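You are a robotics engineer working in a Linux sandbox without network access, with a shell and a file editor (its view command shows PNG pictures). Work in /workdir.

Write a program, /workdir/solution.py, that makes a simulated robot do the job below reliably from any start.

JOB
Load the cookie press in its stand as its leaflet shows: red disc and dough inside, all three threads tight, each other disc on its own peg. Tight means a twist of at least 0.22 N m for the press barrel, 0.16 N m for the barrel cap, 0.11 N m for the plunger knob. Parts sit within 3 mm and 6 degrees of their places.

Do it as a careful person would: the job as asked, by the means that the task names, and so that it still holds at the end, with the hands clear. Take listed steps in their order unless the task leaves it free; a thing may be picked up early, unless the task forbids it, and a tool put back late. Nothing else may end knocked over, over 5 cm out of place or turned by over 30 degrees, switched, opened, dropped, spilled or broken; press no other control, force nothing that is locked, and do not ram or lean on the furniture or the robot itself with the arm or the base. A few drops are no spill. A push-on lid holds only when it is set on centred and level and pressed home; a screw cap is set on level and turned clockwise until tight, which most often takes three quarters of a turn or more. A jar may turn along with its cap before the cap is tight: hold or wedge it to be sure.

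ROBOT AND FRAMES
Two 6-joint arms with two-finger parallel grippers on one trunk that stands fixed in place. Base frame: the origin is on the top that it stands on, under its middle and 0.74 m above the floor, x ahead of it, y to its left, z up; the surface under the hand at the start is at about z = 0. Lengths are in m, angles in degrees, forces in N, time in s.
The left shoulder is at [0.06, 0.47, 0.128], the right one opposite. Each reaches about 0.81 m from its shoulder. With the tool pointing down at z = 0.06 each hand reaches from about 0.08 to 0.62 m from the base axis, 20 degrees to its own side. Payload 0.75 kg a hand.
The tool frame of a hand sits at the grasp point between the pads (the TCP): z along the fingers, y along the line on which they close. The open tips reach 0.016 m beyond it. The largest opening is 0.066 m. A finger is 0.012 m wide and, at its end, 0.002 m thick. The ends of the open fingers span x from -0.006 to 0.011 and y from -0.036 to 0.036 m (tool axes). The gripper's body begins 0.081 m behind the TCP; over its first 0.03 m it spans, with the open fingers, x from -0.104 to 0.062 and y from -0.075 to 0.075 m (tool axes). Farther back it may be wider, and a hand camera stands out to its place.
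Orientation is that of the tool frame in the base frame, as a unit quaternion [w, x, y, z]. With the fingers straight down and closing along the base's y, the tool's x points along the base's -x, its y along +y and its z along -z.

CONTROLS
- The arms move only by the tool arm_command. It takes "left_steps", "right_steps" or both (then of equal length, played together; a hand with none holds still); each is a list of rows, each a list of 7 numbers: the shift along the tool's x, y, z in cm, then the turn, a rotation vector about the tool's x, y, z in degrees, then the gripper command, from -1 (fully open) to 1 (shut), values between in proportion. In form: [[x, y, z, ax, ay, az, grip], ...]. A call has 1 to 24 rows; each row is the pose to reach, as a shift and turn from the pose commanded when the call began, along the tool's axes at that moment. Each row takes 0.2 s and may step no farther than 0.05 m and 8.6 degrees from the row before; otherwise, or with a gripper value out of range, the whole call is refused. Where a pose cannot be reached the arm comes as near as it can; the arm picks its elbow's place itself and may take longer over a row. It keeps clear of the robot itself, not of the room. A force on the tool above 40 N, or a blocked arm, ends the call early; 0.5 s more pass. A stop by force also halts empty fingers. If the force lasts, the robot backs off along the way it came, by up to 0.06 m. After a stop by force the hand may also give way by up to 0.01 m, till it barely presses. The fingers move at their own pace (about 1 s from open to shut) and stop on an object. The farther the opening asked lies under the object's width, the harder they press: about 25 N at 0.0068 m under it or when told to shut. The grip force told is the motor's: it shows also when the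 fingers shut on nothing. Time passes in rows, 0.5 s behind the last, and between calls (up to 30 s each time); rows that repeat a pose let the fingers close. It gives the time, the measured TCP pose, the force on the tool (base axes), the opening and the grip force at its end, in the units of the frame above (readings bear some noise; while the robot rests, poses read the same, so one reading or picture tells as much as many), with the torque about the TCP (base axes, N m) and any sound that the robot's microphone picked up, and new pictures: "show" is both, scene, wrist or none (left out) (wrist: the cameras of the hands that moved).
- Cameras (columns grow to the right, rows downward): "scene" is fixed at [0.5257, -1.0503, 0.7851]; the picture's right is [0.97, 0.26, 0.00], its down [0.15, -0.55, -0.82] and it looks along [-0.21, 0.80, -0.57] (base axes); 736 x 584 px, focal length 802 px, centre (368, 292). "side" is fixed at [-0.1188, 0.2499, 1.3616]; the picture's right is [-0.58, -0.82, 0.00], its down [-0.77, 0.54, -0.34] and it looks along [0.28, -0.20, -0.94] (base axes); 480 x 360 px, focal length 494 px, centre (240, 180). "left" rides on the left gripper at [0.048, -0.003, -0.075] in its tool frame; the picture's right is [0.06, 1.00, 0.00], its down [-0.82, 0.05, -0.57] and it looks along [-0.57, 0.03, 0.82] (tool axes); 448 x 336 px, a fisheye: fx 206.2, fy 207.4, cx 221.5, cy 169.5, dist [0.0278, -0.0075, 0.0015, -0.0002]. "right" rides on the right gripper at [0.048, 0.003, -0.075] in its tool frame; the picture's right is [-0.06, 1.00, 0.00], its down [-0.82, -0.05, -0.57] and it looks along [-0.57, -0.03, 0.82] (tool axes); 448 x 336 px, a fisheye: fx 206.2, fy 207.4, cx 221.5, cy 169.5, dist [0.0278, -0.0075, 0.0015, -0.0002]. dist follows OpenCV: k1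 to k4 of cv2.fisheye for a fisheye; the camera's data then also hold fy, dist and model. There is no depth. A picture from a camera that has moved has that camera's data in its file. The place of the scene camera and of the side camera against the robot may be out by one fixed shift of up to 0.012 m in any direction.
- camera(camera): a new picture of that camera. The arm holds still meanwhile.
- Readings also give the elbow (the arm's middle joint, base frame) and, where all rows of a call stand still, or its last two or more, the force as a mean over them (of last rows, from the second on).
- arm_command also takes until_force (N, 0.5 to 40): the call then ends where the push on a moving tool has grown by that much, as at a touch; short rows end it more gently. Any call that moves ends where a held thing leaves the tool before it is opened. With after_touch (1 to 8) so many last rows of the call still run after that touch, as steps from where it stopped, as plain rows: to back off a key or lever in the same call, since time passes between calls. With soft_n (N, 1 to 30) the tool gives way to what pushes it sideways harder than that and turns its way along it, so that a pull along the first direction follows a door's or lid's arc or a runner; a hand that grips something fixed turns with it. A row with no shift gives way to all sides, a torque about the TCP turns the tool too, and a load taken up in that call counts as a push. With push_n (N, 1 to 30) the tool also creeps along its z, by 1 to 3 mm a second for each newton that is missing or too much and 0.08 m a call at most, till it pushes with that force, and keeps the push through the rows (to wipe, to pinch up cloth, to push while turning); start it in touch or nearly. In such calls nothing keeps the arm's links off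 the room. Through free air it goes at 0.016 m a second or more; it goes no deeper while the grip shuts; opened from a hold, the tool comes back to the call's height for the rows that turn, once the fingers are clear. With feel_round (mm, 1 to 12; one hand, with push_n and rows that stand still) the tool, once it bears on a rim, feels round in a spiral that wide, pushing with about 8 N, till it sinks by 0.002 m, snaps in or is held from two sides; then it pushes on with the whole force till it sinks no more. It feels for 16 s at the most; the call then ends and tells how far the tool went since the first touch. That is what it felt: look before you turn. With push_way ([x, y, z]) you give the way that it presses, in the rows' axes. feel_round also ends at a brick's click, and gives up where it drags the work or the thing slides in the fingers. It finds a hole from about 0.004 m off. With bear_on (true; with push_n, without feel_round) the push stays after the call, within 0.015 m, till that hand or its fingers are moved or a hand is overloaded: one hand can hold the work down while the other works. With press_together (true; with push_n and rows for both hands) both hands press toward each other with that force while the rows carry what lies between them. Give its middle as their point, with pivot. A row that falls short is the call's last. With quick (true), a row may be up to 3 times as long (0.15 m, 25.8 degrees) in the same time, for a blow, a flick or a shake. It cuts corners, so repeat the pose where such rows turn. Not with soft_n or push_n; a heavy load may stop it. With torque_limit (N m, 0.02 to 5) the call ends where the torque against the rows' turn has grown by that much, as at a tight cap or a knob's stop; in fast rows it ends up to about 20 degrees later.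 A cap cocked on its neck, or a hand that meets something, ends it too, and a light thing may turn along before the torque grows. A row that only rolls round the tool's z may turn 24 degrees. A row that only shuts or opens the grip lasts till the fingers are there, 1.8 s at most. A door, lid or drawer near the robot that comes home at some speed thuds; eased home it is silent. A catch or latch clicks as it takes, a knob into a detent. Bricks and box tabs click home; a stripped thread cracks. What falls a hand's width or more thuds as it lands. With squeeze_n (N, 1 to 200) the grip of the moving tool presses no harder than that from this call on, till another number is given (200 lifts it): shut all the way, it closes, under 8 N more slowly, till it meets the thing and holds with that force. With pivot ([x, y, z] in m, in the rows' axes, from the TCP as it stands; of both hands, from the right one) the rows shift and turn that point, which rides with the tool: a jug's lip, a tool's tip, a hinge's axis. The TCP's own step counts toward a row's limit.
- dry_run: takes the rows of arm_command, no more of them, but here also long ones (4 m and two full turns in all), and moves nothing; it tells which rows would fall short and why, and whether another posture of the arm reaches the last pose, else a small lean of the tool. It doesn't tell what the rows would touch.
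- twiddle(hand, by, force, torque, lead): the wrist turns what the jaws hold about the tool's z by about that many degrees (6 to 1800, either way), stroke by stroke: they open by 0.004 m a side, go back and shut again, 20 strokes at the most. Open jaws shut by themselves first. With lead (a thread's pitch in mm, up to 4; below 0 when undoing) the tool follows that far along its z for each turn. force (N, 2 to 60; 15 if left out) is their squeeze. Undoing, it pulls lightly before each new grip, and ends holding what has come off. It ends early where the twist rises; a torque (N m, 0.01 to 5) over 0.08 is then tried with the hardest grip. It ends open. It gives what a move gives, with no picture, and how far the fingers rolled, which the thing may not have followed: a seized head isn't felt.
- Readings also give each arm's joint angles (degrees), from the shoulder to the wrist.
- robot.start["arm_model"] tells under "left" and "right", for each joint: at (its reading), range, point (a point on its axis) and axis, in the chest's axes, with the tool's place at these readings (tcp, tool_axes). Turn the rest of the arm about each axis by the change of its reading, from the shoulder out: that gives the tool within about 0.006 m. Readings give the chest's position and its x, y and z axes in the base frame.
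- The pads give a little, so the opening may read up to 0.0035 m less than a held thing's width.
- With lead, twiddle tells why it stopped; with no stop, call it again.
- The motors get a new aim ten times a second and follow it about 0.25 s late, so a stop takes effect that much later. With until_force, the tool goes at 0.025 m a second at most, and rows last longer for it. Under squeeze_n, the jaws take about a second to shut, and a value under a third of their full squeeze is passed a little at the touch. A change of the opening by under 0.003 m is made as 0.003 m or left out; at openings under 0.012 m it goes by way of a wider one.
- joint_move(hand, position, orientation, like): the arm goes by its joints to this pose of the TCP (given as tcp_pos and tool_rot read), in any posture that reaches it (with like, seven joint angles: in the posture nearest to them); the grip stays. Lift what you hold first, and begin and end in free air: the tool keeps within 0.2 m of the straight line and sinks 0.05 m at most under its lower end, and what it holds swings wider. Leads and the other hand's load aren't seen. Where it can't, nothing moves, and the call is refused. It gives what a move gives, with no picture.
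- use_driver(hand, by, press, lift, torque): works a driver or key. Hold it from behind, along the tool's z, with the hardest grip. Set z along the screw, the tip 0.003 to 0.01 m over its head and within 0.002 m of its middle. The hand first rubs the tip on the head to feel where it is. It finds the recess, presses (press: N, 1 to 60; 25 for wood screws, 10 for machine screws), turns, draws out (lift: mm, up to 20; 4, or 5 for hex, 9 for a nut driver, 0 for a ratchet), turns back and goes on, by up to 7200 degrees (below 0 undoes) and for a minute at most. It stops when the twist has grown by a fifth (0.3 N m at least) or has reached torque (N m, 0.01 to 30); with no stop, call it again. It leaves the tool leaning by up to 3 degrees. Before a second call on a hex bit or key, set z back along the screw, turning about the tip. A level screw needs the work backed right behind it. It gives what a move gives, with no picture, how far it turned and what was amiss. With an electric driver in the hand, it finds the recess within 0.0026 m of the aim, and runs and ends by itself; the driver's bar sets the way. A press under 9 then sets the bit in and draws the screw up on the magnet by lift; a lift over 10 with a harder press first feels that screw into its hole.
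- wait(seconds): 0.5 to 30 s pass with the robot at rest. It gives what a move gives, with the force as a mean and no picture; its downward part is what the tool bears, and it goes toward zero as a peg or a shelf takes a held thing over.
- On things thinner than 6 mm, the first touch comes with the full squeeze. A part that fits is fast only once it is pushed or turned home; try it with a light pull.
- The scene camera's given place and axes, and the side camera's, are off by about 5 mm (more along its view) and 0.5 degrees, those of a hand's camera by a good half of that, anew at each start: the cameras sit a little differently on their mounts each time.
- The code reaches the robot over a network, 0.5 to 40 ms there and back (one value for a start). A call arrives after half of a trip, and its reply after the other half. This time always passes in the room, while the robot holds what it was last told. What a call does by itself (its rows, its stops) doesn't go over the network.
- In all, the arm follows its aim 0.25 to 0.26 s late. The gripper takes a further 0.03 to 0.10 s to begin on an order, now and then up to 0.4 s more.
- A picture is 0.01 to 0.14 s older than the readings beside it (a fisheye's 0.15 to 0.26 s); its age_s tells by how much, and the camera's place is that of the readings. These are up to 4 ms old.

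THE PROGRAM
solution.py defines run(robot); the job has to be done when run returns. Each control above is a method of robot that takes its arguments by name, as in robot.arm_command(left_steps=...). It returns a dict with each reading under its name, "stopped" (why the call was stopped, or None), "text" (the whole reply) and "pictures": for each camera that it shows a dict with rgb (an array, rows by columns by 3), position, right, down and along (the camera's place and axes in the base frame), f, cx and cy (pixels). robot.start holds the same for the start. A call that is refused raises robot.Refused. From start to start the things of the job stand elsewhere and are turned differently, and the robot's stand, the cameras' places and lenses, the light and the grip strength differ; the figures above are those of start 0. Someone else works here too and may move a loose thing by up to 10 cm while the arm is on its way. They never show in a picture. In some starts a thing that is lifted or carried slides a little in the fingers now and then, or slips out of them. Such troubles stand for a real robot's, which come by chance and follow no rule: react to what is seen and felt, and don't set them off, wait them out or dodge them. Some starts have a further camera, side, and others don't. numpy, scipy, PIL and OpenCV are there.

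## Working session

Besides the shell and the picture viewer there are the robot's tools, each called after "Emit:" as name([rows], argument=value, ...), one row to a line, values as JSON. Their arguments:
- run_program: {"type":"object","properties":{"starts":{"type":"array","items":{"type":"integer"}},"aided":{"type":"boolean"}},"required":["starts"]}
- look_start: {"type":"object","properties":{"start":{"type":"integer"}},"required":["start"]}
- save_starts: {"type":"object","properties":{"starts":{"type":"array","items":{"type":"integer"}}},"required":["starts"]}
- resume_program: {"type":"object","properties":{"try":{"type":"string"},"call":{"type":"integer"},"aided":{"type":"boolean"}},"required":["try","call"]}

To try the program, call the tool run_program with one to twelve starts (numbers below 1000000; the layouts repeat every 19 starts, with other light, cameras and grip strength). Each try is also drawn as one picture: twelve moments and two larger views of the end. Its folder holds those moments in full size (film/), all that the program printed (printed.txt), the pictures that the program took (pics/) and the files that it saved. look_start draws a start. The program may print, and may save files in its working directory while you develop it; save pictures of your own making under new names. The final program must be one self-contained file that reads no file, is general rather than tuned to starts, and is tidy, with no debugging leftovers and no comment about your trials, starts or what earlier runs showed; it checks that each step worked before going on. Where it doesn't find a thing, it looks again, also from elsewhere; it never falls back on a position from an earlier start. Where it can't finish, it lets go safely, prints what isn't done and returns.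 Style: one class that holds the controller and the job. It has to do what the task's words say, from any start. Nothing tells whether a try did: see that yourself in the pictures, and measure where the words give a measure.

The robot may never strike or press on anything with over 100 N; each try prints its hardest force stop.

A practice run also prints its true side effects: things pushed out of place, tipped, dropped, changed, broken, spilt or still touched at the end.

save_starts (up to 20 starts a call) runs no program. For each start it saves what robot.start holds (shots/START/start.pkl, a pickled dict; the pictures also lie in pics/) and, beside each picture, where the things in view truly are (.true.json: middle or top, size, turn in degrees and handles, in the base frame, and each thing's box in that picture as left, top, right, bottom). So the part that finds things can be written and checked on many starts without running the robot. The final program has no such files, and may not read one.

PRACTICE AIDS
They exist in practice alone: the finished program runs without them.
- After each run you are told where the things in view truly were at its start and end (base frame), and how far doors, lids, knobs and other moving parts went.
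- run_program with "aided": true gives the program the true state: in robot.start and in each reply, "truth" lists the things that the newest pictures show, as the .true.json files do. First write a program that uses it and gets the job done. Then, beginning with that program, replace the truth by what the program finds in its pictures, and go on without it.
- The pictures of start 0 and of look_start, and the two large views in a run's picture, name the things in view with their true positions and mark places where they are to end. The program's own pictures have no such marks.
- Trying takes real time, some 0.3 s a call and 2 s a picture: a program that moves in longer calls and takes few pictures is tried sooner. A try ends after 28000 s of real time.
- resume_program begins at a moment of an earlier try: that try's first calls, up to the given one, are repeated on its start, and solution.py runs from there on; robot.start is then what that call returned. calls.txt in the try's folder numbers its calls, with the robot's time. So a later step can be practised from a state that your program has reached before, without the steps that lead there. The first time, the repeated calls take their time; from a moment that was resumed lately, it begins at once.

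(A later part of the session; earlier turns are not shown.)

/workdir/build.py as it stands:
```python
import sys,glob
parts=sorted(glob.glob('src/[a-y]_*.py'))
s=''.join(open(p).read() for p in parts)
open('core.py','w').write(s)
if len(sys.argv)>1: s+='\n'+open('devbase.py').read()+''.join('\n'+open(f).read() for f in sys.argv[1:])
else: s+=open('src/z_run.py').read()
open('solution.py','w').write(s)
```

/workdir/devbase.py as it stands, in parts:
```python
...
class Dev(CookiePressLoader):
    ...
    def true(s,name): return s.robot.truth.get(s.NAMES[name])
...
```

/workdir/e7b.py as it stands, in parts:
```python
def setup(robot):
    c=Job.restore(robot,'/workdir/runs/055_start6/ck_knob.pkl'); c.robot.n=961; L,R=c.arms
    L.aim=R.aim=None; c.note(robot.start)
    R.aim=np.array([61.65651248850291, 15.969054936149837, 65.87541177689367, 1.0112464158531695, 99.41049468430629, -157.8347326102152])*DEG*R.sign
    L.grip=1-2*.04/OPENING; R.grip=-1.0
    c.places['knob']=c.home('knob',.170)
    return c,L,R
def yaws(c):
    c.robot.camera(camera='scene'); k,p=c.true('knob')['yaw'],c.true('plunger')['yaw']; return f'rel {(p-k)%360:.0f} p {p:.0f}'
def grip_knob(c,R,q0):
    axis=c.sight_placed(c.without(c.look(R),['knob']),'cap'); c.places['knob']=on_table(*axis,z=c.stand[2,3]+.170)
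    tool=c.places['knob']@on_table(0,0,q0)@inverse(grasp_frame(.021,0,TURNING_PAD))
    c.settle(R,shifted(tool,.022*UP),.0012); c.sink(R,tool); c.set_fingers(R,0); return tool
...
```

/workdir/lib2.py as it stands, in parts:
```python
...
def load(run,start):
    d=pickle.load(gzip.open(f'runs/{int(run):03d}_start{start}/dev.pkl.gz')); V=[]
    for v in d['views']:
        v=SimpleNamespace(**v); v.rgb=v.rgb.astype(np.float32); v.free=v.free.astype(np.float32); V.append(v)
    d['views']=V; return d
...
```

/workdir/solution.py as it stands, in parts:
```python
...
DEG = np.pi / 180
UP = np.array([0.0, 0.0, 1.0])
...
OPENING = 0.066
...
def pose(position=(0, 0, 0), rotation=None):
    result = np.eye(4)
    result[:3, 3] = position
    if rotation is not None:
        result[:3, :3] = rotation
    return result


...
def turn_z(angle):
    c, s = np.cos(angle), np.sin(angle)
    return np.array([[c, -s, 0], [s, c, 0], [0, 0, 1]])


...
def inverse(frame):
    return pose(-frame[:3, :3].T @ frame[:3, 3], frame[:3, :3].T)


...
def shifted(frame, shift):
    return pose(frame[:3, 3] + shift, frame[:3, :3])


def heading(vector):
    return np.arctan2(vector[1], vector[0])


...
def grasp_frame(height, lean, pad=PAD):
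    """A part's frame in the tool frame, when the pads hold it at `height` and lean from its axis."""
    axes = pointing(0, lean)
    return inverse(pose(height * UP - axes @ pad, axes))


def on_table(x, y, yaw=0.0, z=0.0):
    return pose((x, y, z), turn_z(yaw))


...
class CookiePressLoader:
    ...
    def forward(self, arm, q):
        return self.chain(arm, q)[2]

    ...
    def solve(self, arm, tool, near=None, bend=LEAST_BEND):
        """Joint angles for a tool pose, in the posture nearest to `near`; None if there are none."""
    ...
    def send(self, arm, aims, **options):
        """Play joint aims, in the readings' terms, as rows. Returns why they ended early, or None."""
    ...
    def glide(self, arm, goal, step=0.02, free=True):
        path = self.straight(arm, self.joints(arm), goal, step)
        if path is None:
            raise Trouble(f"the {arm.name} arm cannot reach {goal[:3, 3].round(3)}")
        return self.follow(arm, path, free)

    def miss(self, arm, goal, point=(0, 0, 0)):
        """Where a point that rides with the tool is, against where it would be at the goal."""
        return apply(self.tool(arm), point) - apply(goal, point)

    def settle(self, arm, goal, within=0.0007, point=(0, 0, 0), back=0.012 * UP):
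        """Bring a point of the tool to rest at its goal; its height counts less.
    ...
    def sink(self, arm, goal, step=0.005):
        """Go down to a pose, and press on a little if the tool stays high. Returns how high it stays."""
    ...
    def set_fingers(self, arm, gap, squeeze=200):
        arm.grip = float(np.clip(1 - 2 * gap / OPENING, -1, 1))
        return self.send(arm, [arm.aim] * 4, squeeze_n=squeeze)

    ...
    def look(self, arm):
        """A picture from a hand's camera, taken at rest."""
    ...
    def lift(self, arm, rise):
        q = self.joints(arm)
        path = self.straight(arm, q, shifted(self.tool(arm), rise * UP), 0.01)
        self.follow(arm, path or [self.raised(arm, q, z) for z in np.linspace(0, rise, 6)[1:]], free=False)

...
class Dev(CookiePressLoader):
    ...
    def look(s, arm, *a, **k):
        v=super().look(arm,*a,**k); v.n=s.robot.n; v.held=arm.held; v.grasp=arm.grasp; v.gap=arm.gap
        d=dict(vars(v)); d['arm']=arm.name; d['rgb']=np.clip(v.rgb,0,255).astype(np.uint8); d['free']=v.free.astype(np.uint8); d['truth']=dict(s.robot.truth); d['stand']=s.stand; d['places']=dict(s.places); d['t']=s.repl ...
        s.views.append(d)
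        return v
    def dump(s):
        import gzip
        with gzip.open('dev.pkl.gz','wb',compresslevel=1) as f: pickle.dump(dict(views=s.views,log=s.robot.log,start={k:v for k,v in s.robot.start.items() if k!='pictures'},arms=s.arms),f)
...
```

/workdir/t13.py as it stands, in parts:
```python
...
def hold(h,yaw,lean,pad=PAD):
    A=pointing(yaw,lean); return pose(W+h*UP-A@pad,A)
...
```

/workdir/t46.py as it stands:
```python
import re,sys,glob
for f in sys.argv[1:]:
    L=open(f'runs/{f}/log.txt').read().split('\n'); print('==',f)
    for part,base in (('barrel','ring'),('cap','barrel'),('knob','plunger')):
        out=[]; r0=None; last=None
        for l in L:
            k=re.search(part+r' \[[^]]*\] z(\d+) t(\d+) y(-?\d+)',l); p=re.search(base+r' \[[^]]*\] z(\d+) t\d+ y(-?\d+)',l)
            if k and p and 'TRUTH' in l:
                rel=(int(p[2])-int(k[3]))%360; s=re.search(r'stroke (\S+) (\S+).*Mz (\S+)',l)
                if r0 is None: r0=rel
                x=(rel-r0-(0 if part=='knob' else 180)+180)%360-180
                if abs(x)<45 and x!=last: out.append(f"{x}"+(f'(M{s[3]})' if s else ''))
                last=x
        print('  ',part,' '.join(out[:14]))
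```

```bash
cd /workdir && grep -E "wind knob|plan screw" runs/055_start6/log.txt | cut -c1-250 | head -14;  grep -E "wind knob|plan screw" runs/055_start11/log.txt | cut -c1-250 | head -14; grep -E "stroke" runs/055_start11/log.txt | cut -c1-200 | head -30
```

```text
 plan screw barrel 5.44 right lean 22 stroke 90 holder [-70.  29. 111.   0. -25.   0.] lean 65
 plan screw cap 1.15 right lean 0 stroke 320 holder [-70.  31. 115.   0. -51.   0.] lean 85
 plan screw knob 1.56 right lean 0 stroke 320 holder [-70.  22. 114.   0. -41.   0.] lean 85
   wind knob False M [0, 2, 4, -1, 4, 8, -1, 1, 4, 3, 7, 9, 7, 7, 2, 8, 4, 6, 6, 11, 6, 5, 4, 3, 6, 6] H [4, 1, 5, 6, 5] F [12, 12, 14, 15, 10, 7, 12, 11, 10]
   wind knob False M [-2, 3, 4, 5, 2, 0, 5, 4, 4, 6, 3, 12, 5, 10, 4, 8, 8, 3, 7, 4, 8, 10, 4, 4, 10, 8] H [7, 1, 2, 7, 0] F [9, 12, 13, 14, 14, 10, 15, 8, 8]
   wind knob False M [6, 6, 7, 0, -1, 2, 2, 1, 2, 5, 9, 5, 9, 9, 4, 8, 8, 1, 7, 4, 5, 4, 6, 4, 8, 7] H [4, 3, 1, 7, 1] F [11, 10, 14, 14, 14, 15, 12, 10, 11]
   wind knob False M [8, 6, 1, 0, 5, 8, 7, 5, 11, 5, 8, 6, 2, 5, 3, 9, 6, 6, 5, 10, 12, 8, 7, 9, 10, 9] H [8, 3, 2, 1, 2] F [7, 13, 12, 13, 13, 8, 14, 8, 14]
 plan screw knob 2.11 right lean 0 stroke 200 holder [-70.  22. 113.   0. -40.   0.] lean 85
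   wind knob False M [11, 7, 5, 9, 13, 6, 3, 5, 6, 4, 6, 8, 8, 7, 8, 4, 5, 5, 5, 0, 5, 9, 10, 5, 6, 2] H [4, 6, 7, 2, 0] F [2, 9, 12, 12, 14, 14, 12, 13, 14]
   wind knob False M [7, 6, 6, -1, 4, 3, 1, 0, 4, 6, 2, 3, 5, 5, 8, -2, 4, 2, 12, 5, 5, 8, 8, 6, 3, 8] H [2, 5, 6, 2, 5] F [5, 11, 14, 15, 14, 10, 12, 13, 11]
   wind knob False M [7, 8, 3, 5, 0, 5, 3, 3, 5, 8, 4, 5, 3, 6, 6, 1, 4, 10, 9, 2, 3, 3, 1, 5, 0, 10] H [2, 3, 0, -1, 4] F [11, 14, 15, 10, 10, 11, 13, 13, 13]
   wind knob False M [4, 5, 4, 4, -1, 4, 5, 4, 0, 4, 3, 4, 2, 4, 2, 9, 5, 9, 3, 3, 8, 8, 9, 4, 3, 5] H [6, 6, 6, 6, 4] F [5, 12, 11, 10, 10, 15, 10, 8, 10]
   wind knob False M [6, 8, 3, 4, 1, 9, 2, 2, 0, 7, 1, 4, 7, 6, 2, 2, 9, 7, 8, 6, 4, 6, 5, 7, 10, 5] H [0, 0, 3, 6, 3] F [14, 9, 11, 11, 13, 6, 9, 11, 8]
 plan screw knob 2.08 right lean 0 stroke 200 holder [-70.  22. 114.   0. -40.   0.] lean 85
 plan screw barrel 5.76 right lean 22 stroke 90 holder [-53.  20. 129.  36. -38. -20.] lean 65
 plan screw cap 1.77 left lean 0 stroke 320 holder [ 81.  33. 109.  54. -60. -30.] lean 85
 plan screw knob 1.56 left lean 0 stroke 320 holder [ 65.  19. 119.   0. -43.   0.] lean 85
   wind knob False M [9, 12, 9, 9, 7, 9, 10, 11, 9, 6, 10, 6, 7, 6, 10, 10, 7, 7, 7, 6, 11, 9, 8, 12, 12, 6] H [3, 1, 0, -1, 3] F [6, 11, 13, 15, 16, 12, 16, 17, 17]
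   wind knob False M [11, 14, 6, 7, 10, 8, 4, 10, 13, 4, 6, 6, 9, 9, 13, 5, 11, 8, 8, 4, 11, 7, 3, 14, 13, 9] H [8, -2, 4, 5, -3] F [9, 11, 17, 17, 15, 19, 16, 16, 19]
   wind knob False M [14, 10, 12, 8, 8, 4, 4, 13, 7, 11, 13, 9, 10, 2, 9, 7, 13, 10, 7, 4, 11, 12, 9, 11, 8, 4] H [1, 3, 4, 7, 7] F [5, 13, 14, 16, 16, 15, 17, 17, 14]
   wind knob False M [11, 11, 7, 13, 11, 9, 7, 6, 6, 10, 8, 3, 11, 7, 15, 10, 7, 8, 13, 9, 10, 13, 8, 9, 7, 14] H [3, 1, 8, 7, -1] F [9, 8, 13, 10, 17, 16, 16, 16, 16]
 plan screw knob 2.01 left lean 0 stroke 200 holder [ 65.  19. 119.   0. -43.   0.] lean 85
   wind knob False M [7, 7, 14, 10, 6, 10, 12, 10, 8, 11, 9, 14, 10, 14, 10, 9, 13, 16, 10, 8, 11, 12, 16, 11, 11, 9] H [11, 5, 6, 0, 7] F [3, 8, 13, 13, 14, 9, 14, 12, 17]
   wind knob False M [15, 12, 6, 6, 8, 11, 10, 8, 5, 9, 12, 10, 3, 8, 13, 14, 11, 5, 8, 9, 10, 8, 8, 9, 13, 13] H [1, 14, 1, 8, 6] F [0, 14, 15, 14, 15, 15, 17, 17, 14]
   wind knob False M [15, 11, 14, 13, 6, 6, 5, 9, 6, 5, 9, 13, 9, 8, 7, 9, 9, 9, 10, 8, 11, 6, 11, 7, 0, 3] H [5, 8, 3, 2, 0] F [4, 7, 16, 13, 16, 18, 16, 16, 16]
   wind knob False M [10, 14, 8, 7, 5, 7, 5, 8, 3, 8, 11, 9, 8, 9, 9, 9, 2, 2, 6, 7, 12, 11, 8, 9, 9, 4] H [8, 4, 4, 1, 5] F [7, 10, 15, 14, 14, 15, 14, 13, 17]
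   wind knob False M [7, 3, 6, 15, 8, 6, 4, 7, 8, 8, 11, 6, 7, 8, 11, 10, 8, 5, 8, 13, 8, 8, 8, 8, 10, 9] H [5, 3, -1, 7, 6] F [4, 8, 13, 17, 16, 18, 14, 14, 17]
 plan screw knob 2.0 left lean 0 stroke 200 holder [ 65.  19. 118.   0. -43.   0.] lean 85
 plan screw barrel 5.76 right lean 22 stroke 90 holder [-53.  20. 129.  36. -38. -20.] lean 65
   [351] stroke 90 False wind False Fz 2.1 Mz 0.03 gf 24.4 24.4  TRUTH barrel [-0.   0.8] z35 t0 y22 | ring [-0.   0.8] z22 t0 y143
   [365] stroke 90 False wind False Fz 1.9 Mz 0.07 gf 24.3 24.7  TRUTH barrel [-0.   1.8] z34 t0 y-68 | ring [-0.   1.8] z22 t0 y142
   [379] stroke 90 False wind False Fz 1.3 Mz 0.07 gf 24.9 24.5  TRUTH barrel [-1.  -0.2] z33 t0 y-159 | ring [-1.  -0.2] z22 t0 y141
   [392] stroke 90 False wind False Fz 2.3 Mz 0.05 gf 24.6 25.1  TRUTH barrel [-1.  -0.2] z33 t0 y112 | ring [-1.  -0.2] z22 t0 y141
   [406] stroke 90 False wind False Fz 1.2 Mz 0.03 gf 24.4 25.2  TRUTH barrel [-0.  -0.2] z32 t0 y21 | ring [-0.  -0.2] z22 t0 y141
   [419] stroke 79 False wind False Fz 0.3 Mz 0.03 gf 24.9 24.9  TRUTH barrel [-0.   0.8] z31 t0 y-58 | ring [-0.   0.8] z22 t0 y140
   [438] stroke 21 True wind True Fz 1.9 Mz 0.4 gf 24.3 24.4  TRUTH barrel [-0.  -0.2] z31 t0 y-77 | ring [-0.  -0.2] z22 t0 y137
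 plan screw cap 1.77 left lean 0 stroke 320 holder [ 81.  33. 109.  54. -60. -30.] lean 85
   [618] stroke 320 False wind False Fz 2.0 Mz 0.07 gf 25.0 24.6  TRUTH cap [-0.  -0.2] z121 t0 y-45 | barrel [-0.  -0.2] z31 t0 y-78
   [636] stroke 207 False wind False Fz -0.1 Mz 0.21 gf 24.6 25.1  TRUTH cap [-0.  -0.2] z119 t0 y107 | barrel [-0.  -0.2] z31 t0 y-79
   [651] stroke 10 True wind True Fz 12.3 Mz 0.31 gf 24.6 24.9  TRUTH cap [-0.   0.8] z119 t0 y97 | barrel [-0.   0.8] z31 t0 y-80
 plan screw knob 1.56 left lean 0 stroke 320 holder [ 65.  19. 119.   0. -43.   0.] lean 85
   [732] stroke 320 False wind False Fz 0.2 Mz 0.03 gf 24.8 25.0  TRUTH knob [-0.   0.8] z176 t0 y130 | plunger [-0.   0.8] z91 t0 y152
   [746] stroke 320 False wind False Fz -0.8 Mz 0.02 gf 24.3 25.1  TRUTH knob [-0.  -0.2] z175 t0 y170 | plunger [-0.  -0.2] z91 t0 y151
   [760] stroke 320 False wind False Fz 0.1 Mz 0.03 gf 25.2 25.1  TRUTH knob [-0.   0.8] z173 t0 y-150 | plunger [-0.   0.8] z91 t0 y150
   [776] stroke 320 False wind False Fz 2.4 Mz 0.05 gf 24.8 25.0  TRUTH knob [1.  1.8] z172 t0 y-110 | plunger [1.  1.8] z91 t0 y148
   [790] stroke 320 False wind False Fz -0.1 Mz 0.02 gf 24.7 25.2  TRUTH knob [-1.   0.8] z171 t0 y-70 | plunger [-1.   0.8] z91 t0 y147
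   [804] stroke 320 False wind False Fz 3.4 Mz -0.01 gf 24.7 24.6  TRUTH knob [-0.   0.8] z170 t0 y-31 | plunger [-0.   0.8] z91 t0 y146
   [818] stroke 228 False wind False Fz -0.1 Mz 0.07 gf 25.1 24.6  TRUTH knob [-0.  -0.2] z169 t0 y102 | plunger [-0.  -0.2] z91 t0 y146
   [856] stroke 99 False wind True Fz 15.2 Mz 0.06 gf 24.7 25.0  TRUTH knob [-1.  -1.2] z169 t0 y7 | plunger [-1.  -1.2] z91 t0 y69
   [894] stroke 100 False wind True Fz 17.9 Mz 0.09 gf 25.4 25.8  TRUTH knob [-1.  -0.2] z169 t0 y-91 | plunger [-1.  -0.2] z91 t0 y-29
   [932] stroke 99 False wind True Fz 14.4 Mz 0.04 gf 25.3 25.5  TRUTH knob [-0.   0.8] z169 t0 y170 | plunger [-0.   0.8] z91 t0 y-128
   [970] stroke 99 False wind True Fz 17.1 Mz 0.14 gf 25.0 25.3  TRUTH knob [-1.   0.8] z169 t0 y73 | plunger [-1.   0.8] z91 t0 y136
 plan screw knob 2.01 left lean 0 stroke 200 holder [ 65.  19. 119.   0. -43.   0.] lean 85
   [1033] stroke 100 False wind True Fz 14.0 Mz 0.09 gf 24.9 25.0  TRUTH knob [-0.   1.8] z169 t0 y-24 | plunger [-0.   1.8] z91 t0 y38
   [1071] stroke 99 False wind True Fz 15.9 Mz 0.13 gf 24.5 24.8  TRUTH knob [-1.  -0.2] z169 t0 y-123 | plunger [-1.  -0.2] z91 t0 y-60
   [1109] stroke 100 False wind True Fz 16.4 Mz 0.03 gf 23.7 24.9  TRUTH knob [-0.   0.8] z169 t0 y141 | plunger [-0.   0.8] z91 t0 y-157
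   [1147] stroke 99 False wind True Fz 17.0 Mz 0.04 gf 23.8 25.3  TRUTH knob [-0.   0.8] z169 t0 y42 | plunger [-0.   0.8] z91 t0 y105
   [1185] stroke 99 False wind True Fz 16.6 Mz 0.09 gf 24.0 25.1  TRUTH knob [-1.  -0.2] z169 t0 y-56 | plunger [-1.  -0.2] z91 t0 y7
```

```bash
cd /workdir && python3 - <<'E'
import json
d=json.load(open('shots/0/pics/000_scene.true.json'))
for t in d['things']: print(t)
E
tail -5 runs/055_start6/calls.txt; tail -3 runs/055_start6/printed.txt
```

```text
{'name': 'press stand', 'centre': [0.207, -0.053, 0.028], 'size': [0.23, 0.13, 0.055], 'yaw': 155.0, 'tilt': 0, 'foot_top_z': [0.0, 0.055], 'box': [258, 269, 418, 373]}
{'name': 'nose ring', 'centre': [0.43, 0.34, 0.01], 'size': [0.062, 0.062, 0.02], 'yaw': -38.0, 'tilt': 0, 'foot_top_z': [0.0, 0.02], 'box': [488, 210, 521, 234]}
{'name': 'blue disc', 'centre': [0.234, -0.242, 0.016], 'size': [0.052, 0.052, 0.006], 'yaw': -112.0, 'tilt': 0, 'foot_top_z': [0.013, 0.019], 'box': [298, 381, 335, 408]}
{'name': 'red disc', 'centre': [0.302, -0.269, 0.016], 'size': [0.052, 0.052, 0.006], 'yaw': -112.0, 'tilt': 0, 'foot_top_z': [0.013, 0.019], 'box': [339, 402, 377, 431]}
{'name': 'green disc', 'centre': [0.371, -0.297, 0.016], 'size': [0.052, 0.052, 0.006], 'yaw': -112.0, 'tilt': 0, 'foot_top_z': [0.013, 0.019], 'box': [383, 424, 422, 455]}
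{'name': 'yellow disc', 'centre': [0.44, -0.324, 0.016], 'size': [0.052, 0.052, 0.006], 'yaw': -112.0, 'tilt': 0, 'foot_top_z': [0.013, 0.019], 'box': [429, 448, 470, 480]}
{'name': 'chilled dough log', 'centre': [0.257, 0.248, 0.034], 'size': [0.043, 0.043, 0.06], 'yaw': -75.0, 'tilt': 0, 'foot_top_z': [0.004, 0.064], 'box': [397, 206, 420, 241]}
{'name': 'press plunger', 'centre': [0.138, 0.116, 0.045], 'size': [0.046, 0.046, 0.09], 'yaw': 68.0, 'tilt': 0, 'foot_top_z': [0.0, 0.09], 'box': [315, 220, 340, 271]}
{'name': 'press barrel', 'centre': [0.481, 0.205, 0.026], 'size': [0.053, 0.053, 0.1], 'yaw': -3.0, 'tilt': 90, 'foot_top_z': [0.0, 0.053], 'box': [495, 235, 556, 272]}
{'name': 'barrel cap', 'centre': [0.26, 0.122, 0.009], 'size': [0.062, 0.062, 0.017], 'yaw': 176.0, 'tilt': 0, 'foot_top_z': [0.0, 0.017], 'box': [377, 256, 411, 282]}
{'name': 'plunger knob', 'centre': [0.39, 0.127, 0.016], 'size': [0.04, 0.04, 0.031], 'yaw': -73.0, 'tilt': 0, 'foot_top_z': [0.0, 0.031], 'box': [456, 262, 479, 285]}
{'name': 'white saucer', 'centre': [0.257, 0.248, 0.007], 'size': [0.1, 0.1, 0.013], 'yaw': -75.0, 'tilt': 0, 'foot_top_z': [0.0, 0.013], 'box': [382, 221, 434, 247]}
{'name': 'ribbed drainer', 'centre': [0.337, -0.283, 0.007], 'size': [0.068, 0.29, 0.013], 'yaw': -112.0, 'tilt': 0, 'foot_top_z': [0.0, 0.013], 'box': [284, 380, 484, 500]}
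{'name': 'press leaflet', 'centre': [0.634, -0.03, 0.133], 'size': [0.42, 0.193, 0.265], 'yaw': -90.0, 'tilt': 0, 'foot_top_z': [0.0, 0.265], 'box': [531, 148, 694, 469]}
2590 3206.2 s arm_command
2591 3207.5 s arm_command
2592 3211.1 s joint_move
2593 3212.8 s joint_move
2594 3212.8 s camera
Trying again: the knob part does not come tight.
  TRUTH ring [-0.4 -0.3] z22 t0 y-8 | red [-0.7 -1.3] z25 t0 y-108 | barrel [-0.4 -0.3] z31 t0 y20 | dough [0.1 1.6] z31 t0 y96 | plunger [-1.1  0.9] z91 t0 y0 | cap [-0.4 -0.3] z119 t0 y63 | knob [-1.1  0.9] z169 t0 y-30
real 7078 calls 2594 t 3212.8
```

```bash
cd /workdir && cat > e9.py <<'E'
def full(c):
    y=yaws(c); return y+' '+' '.join(f"{n} z{c.true(n)['foot_top_z'][0]*1e3:.0f} t{c.true(n)['tilt']} y{c.true(n)['yaw']:.0f}" for n in('knob','barrel'))+f" stand {c.true('stand')['centre'][:2]}"
def push(c,A,shift,spin=0.):
    T=shifted(c.forward(A,A.aim),shift)@pose((0,0,0),turn_z(spin*DEG)); q=c.solve(A,T,A.aim,bend=0)
    if q is None: print('no ik'); return
    c.send(A,[q,q])
def series(c,L,R,n,dR,dL,spin=3,every=4):
    out=[]
    for i in range(n):
        if dL is not None: push(c,L,dL)
        push(c,R,dR,spin); r=c.reply
        out.append((100*r['right_wrist_torque'][2],-100*r['left_wrist_torque'][2],(R.aim[5]-R.read[5])/DEG,L.gap*1e3,R.gap*1e3,*r['right_wrist_force'],*r['left_wrist_force']))
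        if i%every==every-1:
            o=np.array(out[-every:]); m=o.mean(0)
            print('    lag',o[:,2].round(1).tolist(),f'M {m[0]:.0f} H {m[1]:.0f} gaps {m[3]:.1f} {m[4]:.1f} FR',m[5:8].round(),'FL',m[8:].round(),full(c))
def regrip(c,R,q0,lift):
    c.set_fingers(R,OPENING); c.lift(R,.035); tool=grip_knob(c,R,q0); c.glide(R,shifted(tool,lift*UP),.005,free=False); return tool
def lower(c,R,tool):
    c.glide(R,shifted(tool,.002*UP),.005,free=False); c.set_fingers(R,OPENING); print('  down',full(c))
def run(robot):
    t0=time.time(); c,L,R=setup(robot); Z=np.zeros(3)
    try:
        T=c.tool(R); c.way=1.0
        q0=heading(T[:3,1])-np.pi/2; hold=c.tool(L); yaw=heading(hold[:3,1])-np.pi/2; print(yaws(c))
        ahead=turn_z(yaw)[:,0]; side=turn_z(yaw)[:,1]
        tool=grip_knob(c,R,q0); c.glide(R,shifted(tool,.026*UP),.005,free=False); print(full(c)); axis=c.places['knob'][:2,3]
        print('A deep grip, pull back')
        h=on_table(*axis,yaw)@inverse(grasp_frame(.172,88*DEG,np.array([.002,0,-.028])))
        c.set_fingers(L,.03); c.glide(L,h,.005,free=False); c.glide(L,h,.005,free=False); c.set_fingers(L,0)
        series(c,L,R,4,Z,None); series(c,L,R,12,.0007*ahead,-.001*ahead)
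        c.set_fingers(L,.03); c.glide(R,shifted(tool,.026*UP),.005,free=False)
        c.glide(L,hold@pose((0,0,-.06)),.01,free=False); lower(c,R,tool)
        b=on_table(*axis,yaw)@inverse(grasp_frame(.100,85*DEG)); c.set_fingers(L,OPENING)
        c.glide(L,shifted(b,-.06*ahead),.01,free=False); c.settle(L,b,back=-.012*ahead)
        print('B pull up')
        tool=regrip(c,R,q0,.0); c.set_fingers(L,0); print('gap',L.gap); c.glide(R,shifted(tool,.030*UP),.005,free=False); print(full(c))
        series(c,L,R,24,.001*UP,-.0007*UP)
        c.glide(R,shifted(tool,.02*UP),.005,free=False); c.set_fingers(L,OPENING); lower(c,R,tool)
        for lift,way,tag in((.024,side,'side'),(.012,ahead,'ahead')):
            print('C wedge',lift,tag); c.settle(L,b,back=-.012*ahead)
            tool=regrip(c,R,q0,.0); c.set_fingers(L,0); c.glide(R,shifted(tool,lift*UP),.005,free=False); print(full(c))
            series(c,L,R,16,.0012*way,-.0003*way)
            c.glide(R,shifted(tool,lift*UP),.005,free=False); c.set_fingers(L,OPENING); lower(c,R,tool)
        print('E push down'); c.settle(L,b,back=-.012*ahead)
        tool=regrip(c,R,q0,.0); c.set_fingers(L,0); series(c,L,R,12,-.001*UP,None)
        c.set_fingers(L,OPENING); c.set_fingers(R,OPENING); print(full(c))
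    except Exception: traceback.print_exc(file=sys.stdout,chain=False)
    c.dump(); print('real',time.time()-t0)
E
python3 build.py x2.py e7b.py e9.py && python3 -c "import ast;ast.parse(open('solution.py').read())"
```

```text
(no output)
```

Emit:
resume_program(try="055_start6", call=961, aided=true)

```text
start 6: the program ran to its end; ended at 1630 s after 272 calls; force stops 0; side effects: none; picture: runs/058_start6/film.png
truly, at the start (base frame, m): press stand middle [0.321, -0.058, 0.028], turned 16.0 degrees; nose ring middle [0.04, 0.137, 0.01], turned 18.0 degrees; blue disc middle [0.088, -0.23, 0.016], turned -97.0 degrees; red disc middle [0.161, -0.239, 0.016], turned -97.0 degrees; green disc middle [0.235, -0.248, 0.016], turned -97.0 degrees; yellow disc middle [0.308, -0.256, 0.016], turned -97.0 degrees; chilled dough log middle [0.241, 0.235, 0.034], turned -85.0 degrees; press plunger middle [0.418, 0.242, 0.045], turned -28.0 degrees; press barrel middle [0.222, 0.378, 0.026], turned -125.0 degrees; barrel cap middle [0.381, 0.114, 0.009], turned -34.0 degrees; plunger knob middle [0.113, -0.035, 0.016], turned -75.0 degrees; white saucer middle [0.241, 0.235, 0.007], turned -85.0 degrees; ribbed drainer middle [0.198, -0.243, 0.007], turned -97.0 degrees; press leaflet middle [0.576, -0.017, 0.133], turned -90.0 degrees
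truly, at the end (base frame, m): press stand middle [0.32, -0.057, 0.028], turned 15.0 degrees; nose ring middle [0.255, -0.074, 0.032], turned 21.0 degrees; blue disc middle [0.088, -0.23, 0.016], turned -97.0 degrees; red disc middle [0.256, -0.074, 0.028], turned -69.0 degrees; green disc middle [0.235, -0.248, 0.016], turned -97.0 degrees; yellow disc middle [0.308, -0.256, 0.016], turned -97.0 degrees; chilled dough log middle [0.255, -0.074, 0.061], turned -131.0 degrees; press plunger middle [0.255, -0.074, 0.136], turned 174.0 degrees; press barrel middle [0.255, -0.074, 0.081], turned 51.0 degrees; barrel cap middle [0.255, -0.074, 0.128], turned 99.0 degrees; plunger knob middle [0.255, -0.074, 0.185], turned 148.0 degrees; ribbed drainer middle [0.198, -0.243, 0.007], turned -97.0 degrees; press leaflet middle [0.576, -0.017, 0.133], turned -90.0 degrees; white saucer middle [0.241, 0.235, 0.007], turned -85.0 degrees
 130 knob z207 t2 y105 barrel z37 t2 y51 stand [0.322, -0.063]
  down rel 26 p -157 knob z170 t6 y177 barrel z30 t8 y51 stand [0.322, -0.063]
C wedge 0.024 side
   [1097] sight cap 0.76/49 0.76/49 err [ 6.2 -0.1 -3.5] tilt 0.3
rel 26 p -157 knob z195 t4 y177 barrel z32 t6 y51 stand [0.322, -0.063]
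    lag [0.6, 0.0, 0.5, 0.2] M 2 H -0 gaps 51.1 38.8 FR [-2. -2. -2.] FL [-0.  0.  1.] rel 26 p -169 knob z195 t5 y165 barrel z32 t6 y51 stand [0.322, -0.063]
    lag [0.0, 0.2, 0.6, 1.0] M 2 H 5 gaps 51.1 38.8 FR [-2. -2. -2.] FL [0. 1. 2.] rel 26 p -180 knob z194 t6 y154 barrel z32 t6 y51 stand [0.322, -0.063]
    lag [0.8, 1.1, 0.8, 1.1] M 10 H 14 gaps 51.1 38.8 FR [-4. -5. -1.] FL [0. 2. 3.] rel 26 p 169 knob z194 t7 y143 barrel z33 t6 y51 stand [0.322, -0.063]
    lag [1.1, 1.5, 1.2, 1.4] M 12 H 16 gaps 51.1 38.8 FR [-4. -6. -1.] FL [0. 3. 3.] rel 26 p 158 knob z194 t8 y132 barrel z33 t6 y51 stand [0.322, -0.063]
  down rel 26 p -150 knob z169 t7 y-176 barrel z30 t7 y50 stand [0.322, -0.063]
C wedge 0.012 ahead
   [1152] sight cap 0.84/50 0.84/50 err [ 5.5 -0.6 -3.1] tilt 0.2
rel 26 p -150 knob z181 t5 y-176 barrel z31 t7 y50 stand [0.322, -0.063]
    lag [0.1, 0.2, 0.4, 0.1] M 2 H 0 gaps 51.3 38.5 FR [-1.  2. -1.] FL [ 0. -1.  1.] rel 25 p -162 knob z182 t5 y173 barrel z31 t7 y50 stand [0.322, -0.063]
    lag [0.7, 0.6, 0.7, 0.5] M 3 H 4 gaps 51.3 38.5 FR [0. 6. 2.] FL [ 2. -5.  1.] rel 26 p -173 knob z179 t3 y161 barrel z33 t3 y51 stand [0.322, -0.061]
    lag [0.4, 0.5, 0.5, 0.7] M 1 H 2 gaps 51.2 38.5 FR [-0.  8. -1.] FL [ 2. -7. -0.] rel 26 p 177 knob z178 t2 y151 barrel z32 t2 y52 stand [0.321, -0.059]
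    lag [0.4, 0.7, 0.6, 0.5] M 5 H -0 gaps 51.2 38.5 FR [0. 9. 0.] FL [ 2. -8.  0.] rel 26 p 165 knob z176 t5 y139 barrel z31 t3 y52 stand [0.32, -0.057]
  down rel 25 p -152 knob z169 t0 y-177 barrel z31 t0 y51 stand [0.32, -0.056]
E push down
   [1209] sight cap 0.91/45 0.91/45 err [ 5.7 -0.4 -0.9] tilt 0.2
    lag [0.4, 0.3, 0.4, 0.4] M 1 H 0 gaps 50.1 38.6 FR [2. 4. 2.] FL [-0.  0.  0.] rel 26 p -162 knob z168 t1 y172 barrel z31 t0 y51 stand [0.32, -0.057]
    lag [0.4, 0.2, 0.5, 0.4] M -1 H 2 gaps 50.1 38.6 FR [2. 3. 2.] FL [-0.  1.  1.] rel 26 p -174 knob z167 t1 y160 barrel z31 t0 y51 stand [0.32, -0.057]
    lag [0.4, 0.6, 0.5, 0.6] M 2 H 2 gaps 50.1 38.5 FR [2. 3. 4.] FL [-1.  1.  1.] rel 26 p 174 knob z166 t1 y148 barrel z31 t0 y51 stand [0.32, -0.057]
rel 26 p 174 knob z169 t0 y148 barrel z31 t0 y51 stand [0.32, -0.057]
real 718.0088601112366
```

```bash
cd /workdir && cut -c1-220 runs/058_start6/printed.txt | head -24
```

```text
rel 26 p -160
   [964] sight cap 0.80/46 0.82/46 err [ 6.7 -0.7 -1. ] tilt 0.1
rel 26 p -160 knob z194 t0 y174 barrel z31 t0 y56 stand [0.322, -0.06]
A deep grip, pull back
    lag [2.0, 2.1, 1.8, 2.6] M 28 H 32 gaps 9.9 38.7 FR [-0. -3.  1.] FL [1. 1. 0.] rel 26 p -169 knob z195 t1 y165 barrel z31 t0 y56 stand [0.322, -0.06]
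    lag [0.7, 1.7, 1.3, 1.2] M 15 H 14 gaps 2.8 38.7 FR [-0. -0.  2.] FL [ 1. -2. -0.] rel 26 p 178 knob z196 t1 y152 barrel z31 t0 y56 stand [0.322, -0.06]
    lag [1.2, 0.8, 1.1, 0.8] M 10 H 10 gaps 2.7 38.7 FR [0. 5. 2.] FL [ 2. -7. -0.] rel 26 p 166 knob z194 t1 y140 barrel z31 t2 y56 stand [0.322, -0.06]
    lag [1.2, 0.9, 0.9, 1.0] M 13 H 11 gaps 2.7 38.7 FR [-0.  9.  2.] FL [  3. -11.  -1.] rel 26 p 155 knob z194 t1 y129 barrel z31 t4 y51 stand [0.321, -0.059]
  down rel 25 p -160 knob z169 t0 y175 barrel z31 t0 y52 stand [0.321, -0.059]
B pull up
   [1019] sight cap 1.00/45 1.00/45 err [ 5.8 -1.1 -1. ] tilt 0.3
gap 0.0511
rel 26 p -159 knob z197 t1 y175 barrel z31 t0 y51 stand [0.321, -0.06]
    lag [0.5, 0.3, 0.6, 0.4] M 1 H 2 gaps 51.1 38.7 FR [-1. -3. -4.] FL [-0.  3.  2.] rel 25 p -171 knob z199 t1 y164 barrel z31 t0 y51 stand [0.321, -0.06]
    lag [0.4, 0.2, 0.5, 0.6] M 3 H 1 gaps 51.1 38.7 FR [-1. -3. -7.] FL [-1.  3.  3.] rel 26 p 178 knob z200 t0 y152 barrel z31 t0 y51 stand [0.321, -0.06]
    lag [0.6, 0.7, 0.7, 0.6] M 6 H 4 gaps 51.1 38.7 FR [ -2.  -4. -11.] FL [-2.  2.  6.] rel 26 p 166 knob z202 t0 y140 barrel z33 t0 y51 stand [0.321, -0.06]
    lag [0.7, 0.8, 0.6, 0.9] M 10 H 7 gaps 51.1 38.7 FR [ -1.  -4. -13.] FL [-1.  3.  8.] rel 26 p 154 knob z203 t1 y128 barrel z34 t1 y51 stand [0.322, -0.062]
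    lag [0.9, 1.1, 1.1, 1.2] M 10 H 6 gaps 51.1 38.7 FR [ -1.  -4. -16.] FL [-1.  2. 11.] rel 26 p 142 knob z206 t1 y116 barrel z37 t1 y51 stand [0.322, -0.063]
    lag [1.3, 1.2, 1.4, 1.0] M 13 H 12 gaps 51.1 38.7 FR [ -1.  -4. -17.] FL [-0.  2. 12.] rel 25 p 130 knob z207 t2 y105 barrel z37 t2 y51 stand [0.322, -0.063]
  down rel 26 p -157 knob z170 t6 y177 barrel z30 t8 y51 stand [0.322, -0.063]
C wedge 0.024 side
   [1097] sight cap 0.76/49 0.76/49 err [ 6.2 -0.1 -3.5] tilt 0.3
rel 26 p -157 knob z195 t4 y177 barrel z32 t6 y51 stand [0.322, -0.063]
    lag [0.6, 0.0, 0.5, 0.2] M 2 H -0 gaps 51.1 38.8 FR [-2. -2. -2.] FL [-0.  0.  1.] rel 26 p -169 knob z195 t5 y165 barrel z32 t6 y51 stand [0.322, -0.063]
```

```bash
cd /workdir && python3 - <<'E'
s=open('e9.py').read()
s=s[:s.index('def run(robot):')]+'''def run(robot):
    t0=time.time(); c,L,R=setup(robot); Z=np.zeros(3)
    try:
        T=c.tool(R); c.way=1.0
        q0=heading(T[:3,1])-np.pi/2; hold=c.tool(L); yaw=heading(hold[:3,1])-np.pi/2; print(yaws(c))
        ahead=turn_z(yaw)[:,0]; side=turn_z(yaw)[:,1]; first=True
        for depth,lean,z,down in((-.026,88,.168,.0015),(-.014,85,.164,.002),(.004,85,.158,.002),(-.014,75,.156,.002)):
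            print('F',depth,lean,z)
            if not first: c.lift(R,.035)
            first=False
            tool=grip_knob(c,R,q0); c.glide(R,shifted(tool,.031*UP),.005,free=False); axis=c.places['knob'][:2,3]
            h=on_table(*axis,yaw)@inverse(grasp_frame(z,lean*DEG,np.array([.002,0,depth])))
            c.set_fingers(L,.03); c.glide(L,h,.005,free=False); c.glide(L,h,.005,free=False); c.set_fingers(L,0); print(full(c),L.gap,(c.miss(L,h)*1e3).round(1))
            a,b=L.aim,R.aim
            series(c,L,R,4,Z,None); series(c,L,R,16,.0008*UP,-down*UP); print('   holder at',(c.miss(L,h)*1e3).round(1)); c.robot.camera(camera='scene'); c.look(L)
            c.send(R,[np.r_[b[:5],R.aim[5]]]); c.set_fingers(L,.03); c.send(L,[a]); print('  eased',full(c))
            c.glide(L,hold@pose((0,0,-.03)),.01,free=False); c.sink(R,shifted(c.tool(R),-.031*UP)); c.set_fingers(R,OPENING); print('  down',full(c))
    except Exception: traceback.print_exc(file=sys.stdout,chain=False)
    c.dump(); print('real',time.time()-t0)
'''
s=s.replace("print('    lag',o[:,2].round(1).tolist(),","print(' ',o[:,2].round(1).tolist(),").replace("+f\" stand {c.true('stand')['centre'][:2]}\"","")
open('e10.py','w').write(s)
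E
python3 build.py x2.py e7b.py e10.py && python3 -c "import ast;ast.parse(open('solution.py').read())"
```

```text
(no output)
```

Emit:
resume_program(try="055_start6", call=961, aided=true)

```text
start 6: the program ran to its end; ended at 1605 s after 268 calls; force stops 0; side effects: none; picture: runs/059_start6/film.png
truly, at the start (base frame, m): press stand middle [0.321, -0.058, 0.028], turned 16.0 degrees; nose ring middle [0.04, 0.137, 0.01], turned 18.0 degrees; blue disc middle [0.088, -0.23, 0.016], turned -97.0 degrees; red disc middle [0.161, -0.239, 0.016], turned -97.0 degrees; green disc middle [0.235, -0.248, 0.016], turned -97.0 degrees; yellow disc middle [0.308, -0.256, 0.016], turned -97.0 degrees; chilled dough log middle [0.241, 0.235, 0.034], turned -85.0 degrees; press plunger middle [0.418, 0.242, 0.045], turned -28.0 degrees; press barrel middle [0.222, 0.378, 0.026], turned -125.0 degrees; barrel cap middle [0.381, 0.114, 0.009], turned -34.0 degrees; plunger knob middle [0.113, -0.035, 0.016], turned -75.0 degrees; white saucer middle [0.241, 0.235, 0.007], turned -85.0 degrees; ribbed drainer middle [0.198, -0.243, 0.007], turned -97.0 degrees; press leaflet middle [0.576, -0.017, 0.133], turned -90.0 degrees
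truly, at the end (base frame, m): press stand middle [0.324, -0.062, 0.028], turned 17.0 degrees; nose ring middle [0.259, -0.081, 0.032], turned -141.0 degrees; blue disc middle [0.088, -0.23, 0.016], turned -97.0 degrees; red disc middle [0.258, -0.081, 0.028], turned 128.0 degrees; green disc middle [0.235, -0.248, 0.016], turned -97.0 degrees; yellow disc middle [0.308, -0.256, 0.016], turned -97.0 degrees; chilled dough log middle [0.261, -0.08, 0.061], turned 42.0 degrees; press plunger middle [0.259, -0.081, 0.136], turned -37.0 degrees; press barrel middle [0.259, -0.081, 0.081], turned -113.0 degrees; barrel cap middle [0.259, -0.081, 0.128], turned -66.0 degrees; plunger knob middle [0.259, -0.081, 0.185], turned -65.0 degrees; ribbed drainer middle [0.198, -0.243, 0.007], turned -97.0 degrees; white saucer middle [0.241, 0.235, 0.007], turned -85.0 degrees; press leaflet middle [0.576, -0.017, 0.133], turned -90.0 degrees
] rel 29 p 117 knob z201 t2 y88 barrel z33 t2 y22
  [0.8, 0.8, 0.7, 1.1] M 9 H 11 gaps 4.8 38.8 FR [-1. -0. -6.] FL [ 1. -1.  3.] rel 29 p 105 knob z201 t2 y76 barrel z33 t2 y11
  [1.0, 1.0, 0.9, 0.9] M 10 H 10 gaps 4.6 38.8 FR [ -2.  -1. -11.] FL [ 1. -1.  7.] rel 29 p 93 knob z201 t1 y64 barrel z33 t2 y0
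  [0.9, 0.8, 1.0, 0.8] M 10 H 9 gaps 4.5 38.8 FR [ -1.  -1. -15.] FL [ 0. -3. 10.] rel 29 p 81 knob z201 t1 y52 barrel z32 t2 y-10
   holder at [-4.5 -0.5 -1.6]
  eased rel 29 p 80 knob z197 t1 y51 barrel z31 t0 y-11
  down rel 29 p 80 knob z169 t0 y51 barrel z31 t0 y-11
F 0.004 85 0.158
   [1098] sight cap 0.96/46 0.96/46 err [ 6.4  0.  -0.7] tilt 0.2
rel 29 p 80 knob z199 t0 y51 barrel z31 t1 y-11 0.0092 [ 0.5  1.5 -1.2]
  [0.5, 0.7, 1.1, 1.2] M 8 H 8 gaps 8.9 38.4 FR [-2. -1. -3.] FL [ 2. -4.  0.] rel 28 p 69 knob z200 t0 y41 barrel z31 t1 y-14
  [0.8, 0.9, 0.9, 0.8] M 12 H 10 gaps 8.6 38.4 FR [-2.  1. -4.] FL [ 2. -4. -1.] rel 28 p 57 knob z201 t0 y29 barrel z32 t3 y-27
  [0.8, 1.0, 0.8, 0.9] M 10 H 10 gaps 8.3 38.4 FR [-2. -0. -7.] FL [ 1. -2.  3.] rel 29 p 46 knob z202 t0 y17 barrel z33 t3 y-37
  [0.7, 0.7, 1.1, 0.8] M 10 H 6 gaps 8.2 38.4 FR [ -3.   0. -10.] FL [ 1. -3.  6.] rel 28 p 34 knob z201 t1 y6 barrel z33 t3 y-48
  [0.8, 0.6, 0.8, 0.7] M 9 H 6 gaps 8.2 38.4 FR [ -2.  -1. -14.] FL [ 1. -2. 10.] rel 28 p 22 knob z200 t0 y-6 barrel z32 t2 y-59
   holder at [-1.8  0.6 -1.2]
  eased rel 29 p 21 knob z193 t1 y-8 barrel z31 t1 y-59
  down rel 29 p 22 knob z169 t0 y-7 barrel z31 t0 y-59
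F -0.014 75 0.156
   [1165] sight cap 1.00/47 1.00/47 err [ 5.9 -0.4 -1.1] tilt 0.2
rel 29 p 22 knob z200 t0 y-7 barrel z31 t2 y-59 0.0064 [ 2.6  1.9 -3.2]
  [1.2, 0.5, 0.7, 0.8] M 7 H 8 gaps 6.2 38.4 FR [-1. -4. -4.] FL [-0.  3.  1.] rel 28 p 10 knob z200 t0 y-18 barrel z31 t0 y-69
  [0.5, 0.8, 0.6, 0.4] M 4 H 6 gaps 6.0 38.4 FR [-1. -3. -7.] FL [0. 3. 3.] rel 29 p -2 knob z200 t1 y-31 barrel z32 t0 y-81
  [0.3, 0.7, 0.5, 0.8] M 7 H 7 gaps 5.7 38.4 FR [ -2.  -3. -11.] FL [-0.  2.  7.] rel 29 p -13 knob z200 t1 y-42 barrel z32 t0 y-93
  [0.5, 0.4, 1.0, 1.2] M 10 H 9 gaps 5.5 38.4 FR [ -1.  -3. -15.] FL [-0.  2. 11.] rel 29 p -25 knob z198 t2 y-54 barrel z31 t1 y-105
  [1.4, 0.8, 0.7, 0.6] M 11 H 10 gaps 5.4 38.4 FR [ -1.  -3. -18.] FL [-1.  2. 14.] rel 28 p -38 knob z198 t2 y-66 barrel z31 t0 y-109
   holder at [ 2.2 -4.4 -5.1]
  eased rel 28 p -39 knob z197 t2 y-67 barrel z31 t1 y-114
  down rel 28 p -37 knob z169 t0 y-65 barrel z31 t0 y-113
real 696.053197145462
```

```bash
cd /workdir; cut -c1-220 runs/059_start6/printed.txt | head -20; ls runs/059_start6/pics | tail -30 | tr '\n' ' '
```

```text
rel 26 p -160
F -0.026 88 0.168
   [964] sight cap 0.86/45 0.84/45 err [ 6.7 -0.7 -1. ] tilt 0.1
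rel 26 p -160 knob z199 t0 y174 barrel z31 t0 y56 0.0029 [0.9 0.1 3.1]
  [0.8, 0.9, 1.1, 0.7] M 10 H 11 gaps 2.7 38.7 FR [-0. -2.  1.] FL [-0. -0. -0.] rel 26 p -171 knob z200 t0 y163 barrel z31 t0 y52
  [0.9, 0.8, 0.7, 0.8] M 9 H 8 gaps 2.3 38.8 FR [-1. -1. -2.] FL [ 0. -2. -0.] rel 28 p -180 knob z200 t3 y152 barrel z33 t3 y57
  [0.8, 1.3, 1.1, 1.0] M 13 H 8 gaps 2.0 38.8 FR [-2. -1. -4.] FL [ 0. -2. -0.] rel 29 p 169 knob z202 t2 y140 barrel z35 t3 y45
  [0.9, 0.8, 0.8, 1.1] M 10 H 8 gaps 1.9 38.8 FR [-1. -1. -8.] FL [-0. -2.  3.] rel 29 p 157 knob z202 t2 y128 barrel z35 t2 y34
  [1.0, 1.0, 0.9, 0.9] M 11 H 5 gaps 1.8 38.8 FR [ -1.   0. -10.] FL [ 0. -3.  6.] rel 29 p 145 knob z202 t2 y116 barrel z34 t3 y22
   holder at [-1.  -1.7  8.7]
  eased rel 28 p 143 knob z196 t2 y115 barrel z33 t2 y23
  down rel 29 p 140 knob z169 t3 y111 barrel z31 t3 y23
F -0.014 85 0.164
   [1031] sight cap 0.90/50 0.90/50 err [ 5.7 -0.  -1.6] tilt 0.1
rel 28 p 139 knob z200 t2 y111 barrel z31 t2 y23 0.0053 [-1.   0.5 -2.8]
  [0.6, 0.8, 0.9, 0.7] M 9 H 10 gaps 5.2 38.8 FR [-1. -2. -1.] FL [ 1. -2. -0.] rel 28 p 128 knob z200 t2 y100 barrel z32 t2 y23
  [0.6, 0.9, 0.8, 0.7] M 9 H 11 gaps 5.0 38.8 FR [-1. -1. -2.] FL [ 2. -2.  1.] rel 29 p 117 knob z201 t2 y88 barrel z33 t2 y22
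  [0.8, 0.8, 0.7, 1.1] M 9 H 11 gaps 4.8 38.8 FR [-1. -0. -6.] FL [ 1. -1.  3.] rel 29 p 105 knob z201 t2 y76 barrel z33 t2 y11
  [1.0, 1.0, 0.9, 0.9] M 10 H 10 gaps 4.6 38.8 FR [ -2.  -1. -11.] FL [ 1. -1.  7.] rel 29 p 93 knob z201 t1 y64 barrel z33 t2 y0
  [0.9, 0.8, 1.0, 0.8] M 10 H 9 gaps 4.5 38.8 FR [ -1.  -1. -15.] FL [ 0. -3. 10.] rel 29 p 81 knob z201 t1 y52 barrel z32 t2 y-10
1213_scene.json 1213_scene.png 1215_left.json 1215_left.png 1219_scene.json 1219_scene.png 1226_scene.json 1226_scene.png 1229_right.json 1229_right.png 1239_scene.json 1239_scene.png 1244_scene.json 1244_scene.png 1253_scene.json 1253_scene.png 1262_scene.json 1262_scene.png 1271_scene.json 1271_scene.png 1280_scene.json 1280_scene.png 1281_scene.json 1281_scene.png 1283_left.json 1283_left.png 1287_scene.json 1287_scene.png 1293_scene.json 1293_scene.png 
```

```bash
cd /workdir && grep -hE -A1 "wind (barrel|cap)" runs/05[2-5]*/log.txt | cut -c1-230 | grep -v '^--' | head -40; python3 t46.py $(cd runs; ls -d 04[3-9]* 05[0-5]* | while read d; do [ -f $d/log.txt ] && echo $d; done) | cut -c1-170
```

```text
   wind barrel True M [7, 9, 8, 35, 51, 40] H [6, 5, 28, 45, 36] F [2, 3]
   [438] stroke 21 True wind True Fz 1.9 Mz 0.4 gf 24.3 24.4  TRUTH barrel [-0.  -0.2] z31 t0 y-77 | ring [-0.  -0.2] z22 t0 y137
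   wind cap True M [27, 30, 31] H [21, 21, 22] F [11]
   [651] stroke 10 True wind True Fz 12.3 Mz 0.31 gf 24.6 24.9  TRUTH cap [-0.   0.8] z119 t0 y97 | barrel [-0.   0.8] z31 t0 y-80
   wind barrel True M [10, 3, 5, 25, 37, 42] H [-1, 6, 25, 33, 35] F [1, 2]
   [489] stroke 21 True wind True Fz 2.5 Mz 0.42 gf 19.7 19.1  TRUTH barrel [ 0.3 -0.3] z31 t0 y60 | ring [ 0.3 -0.3] z22 t0 y30
   wind cap True M [24, 25, 29, 32] H [19, 20, 17, 20] F [10, 5]
   [745] stroke 14 True wind True Fz 5.3 Mz 0.32 gf 19.8 19.6  TRUTH cap [ 0.  -1.3] z119 t0 y100 | barrel [ 0.  -1.3] z31 t0 y57
== 054_start11
   barrel 
   cap 
   knob 
== 054_start7
   barrel -1(M0.07) -1(M0.3) 4(M-0.24) -4(M-0.06) -2
   cap 
   knob 
== 054_start8
   barrel 
   cap 
   knob 
== 054_start9
   barrel -1(M0.04) -1(M0.08) 4(M-0.37) 5(M-0.7)
   cap 14(M-0.33) 13(M-0.27) 12
   knob 0 -2(M0.06) -5(M0.06) -6(M0.05) -9(M0.03) -11(M0.01) -16(M0.13) -9(M-0.1) 1(M-0.2) 0
== 055_start11
   barrel -1(M0.07) -13(M0.03) 3(M0.4) 4 5 6
   cap -13(M0.21) -4(M0.31)
   knob 0 -40(M0.03) -18(M0.07) 0(M0.06) 1(M0.14) 0(M0.09) 1(M0.13) 0(M0.03) 1(M0.04) 0(M0.12) 1(M0.06) 0(M0.13) 1(M0.08) 0(M0.07)
== 055_start16
   barrel 
   cap 
   knob 
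== 055_start6
   barrel -1(M0.07) -14(M0.08) 3(M0.42) 5
   cap -13(M0.2) -2(M0.32)
   knob 0 -25(M0.08) -4(M0.06) 0(M0.08) -1(M0.04) 0(M0.07)
== 055_start8
   barrel 
   cap 
   knob 
```

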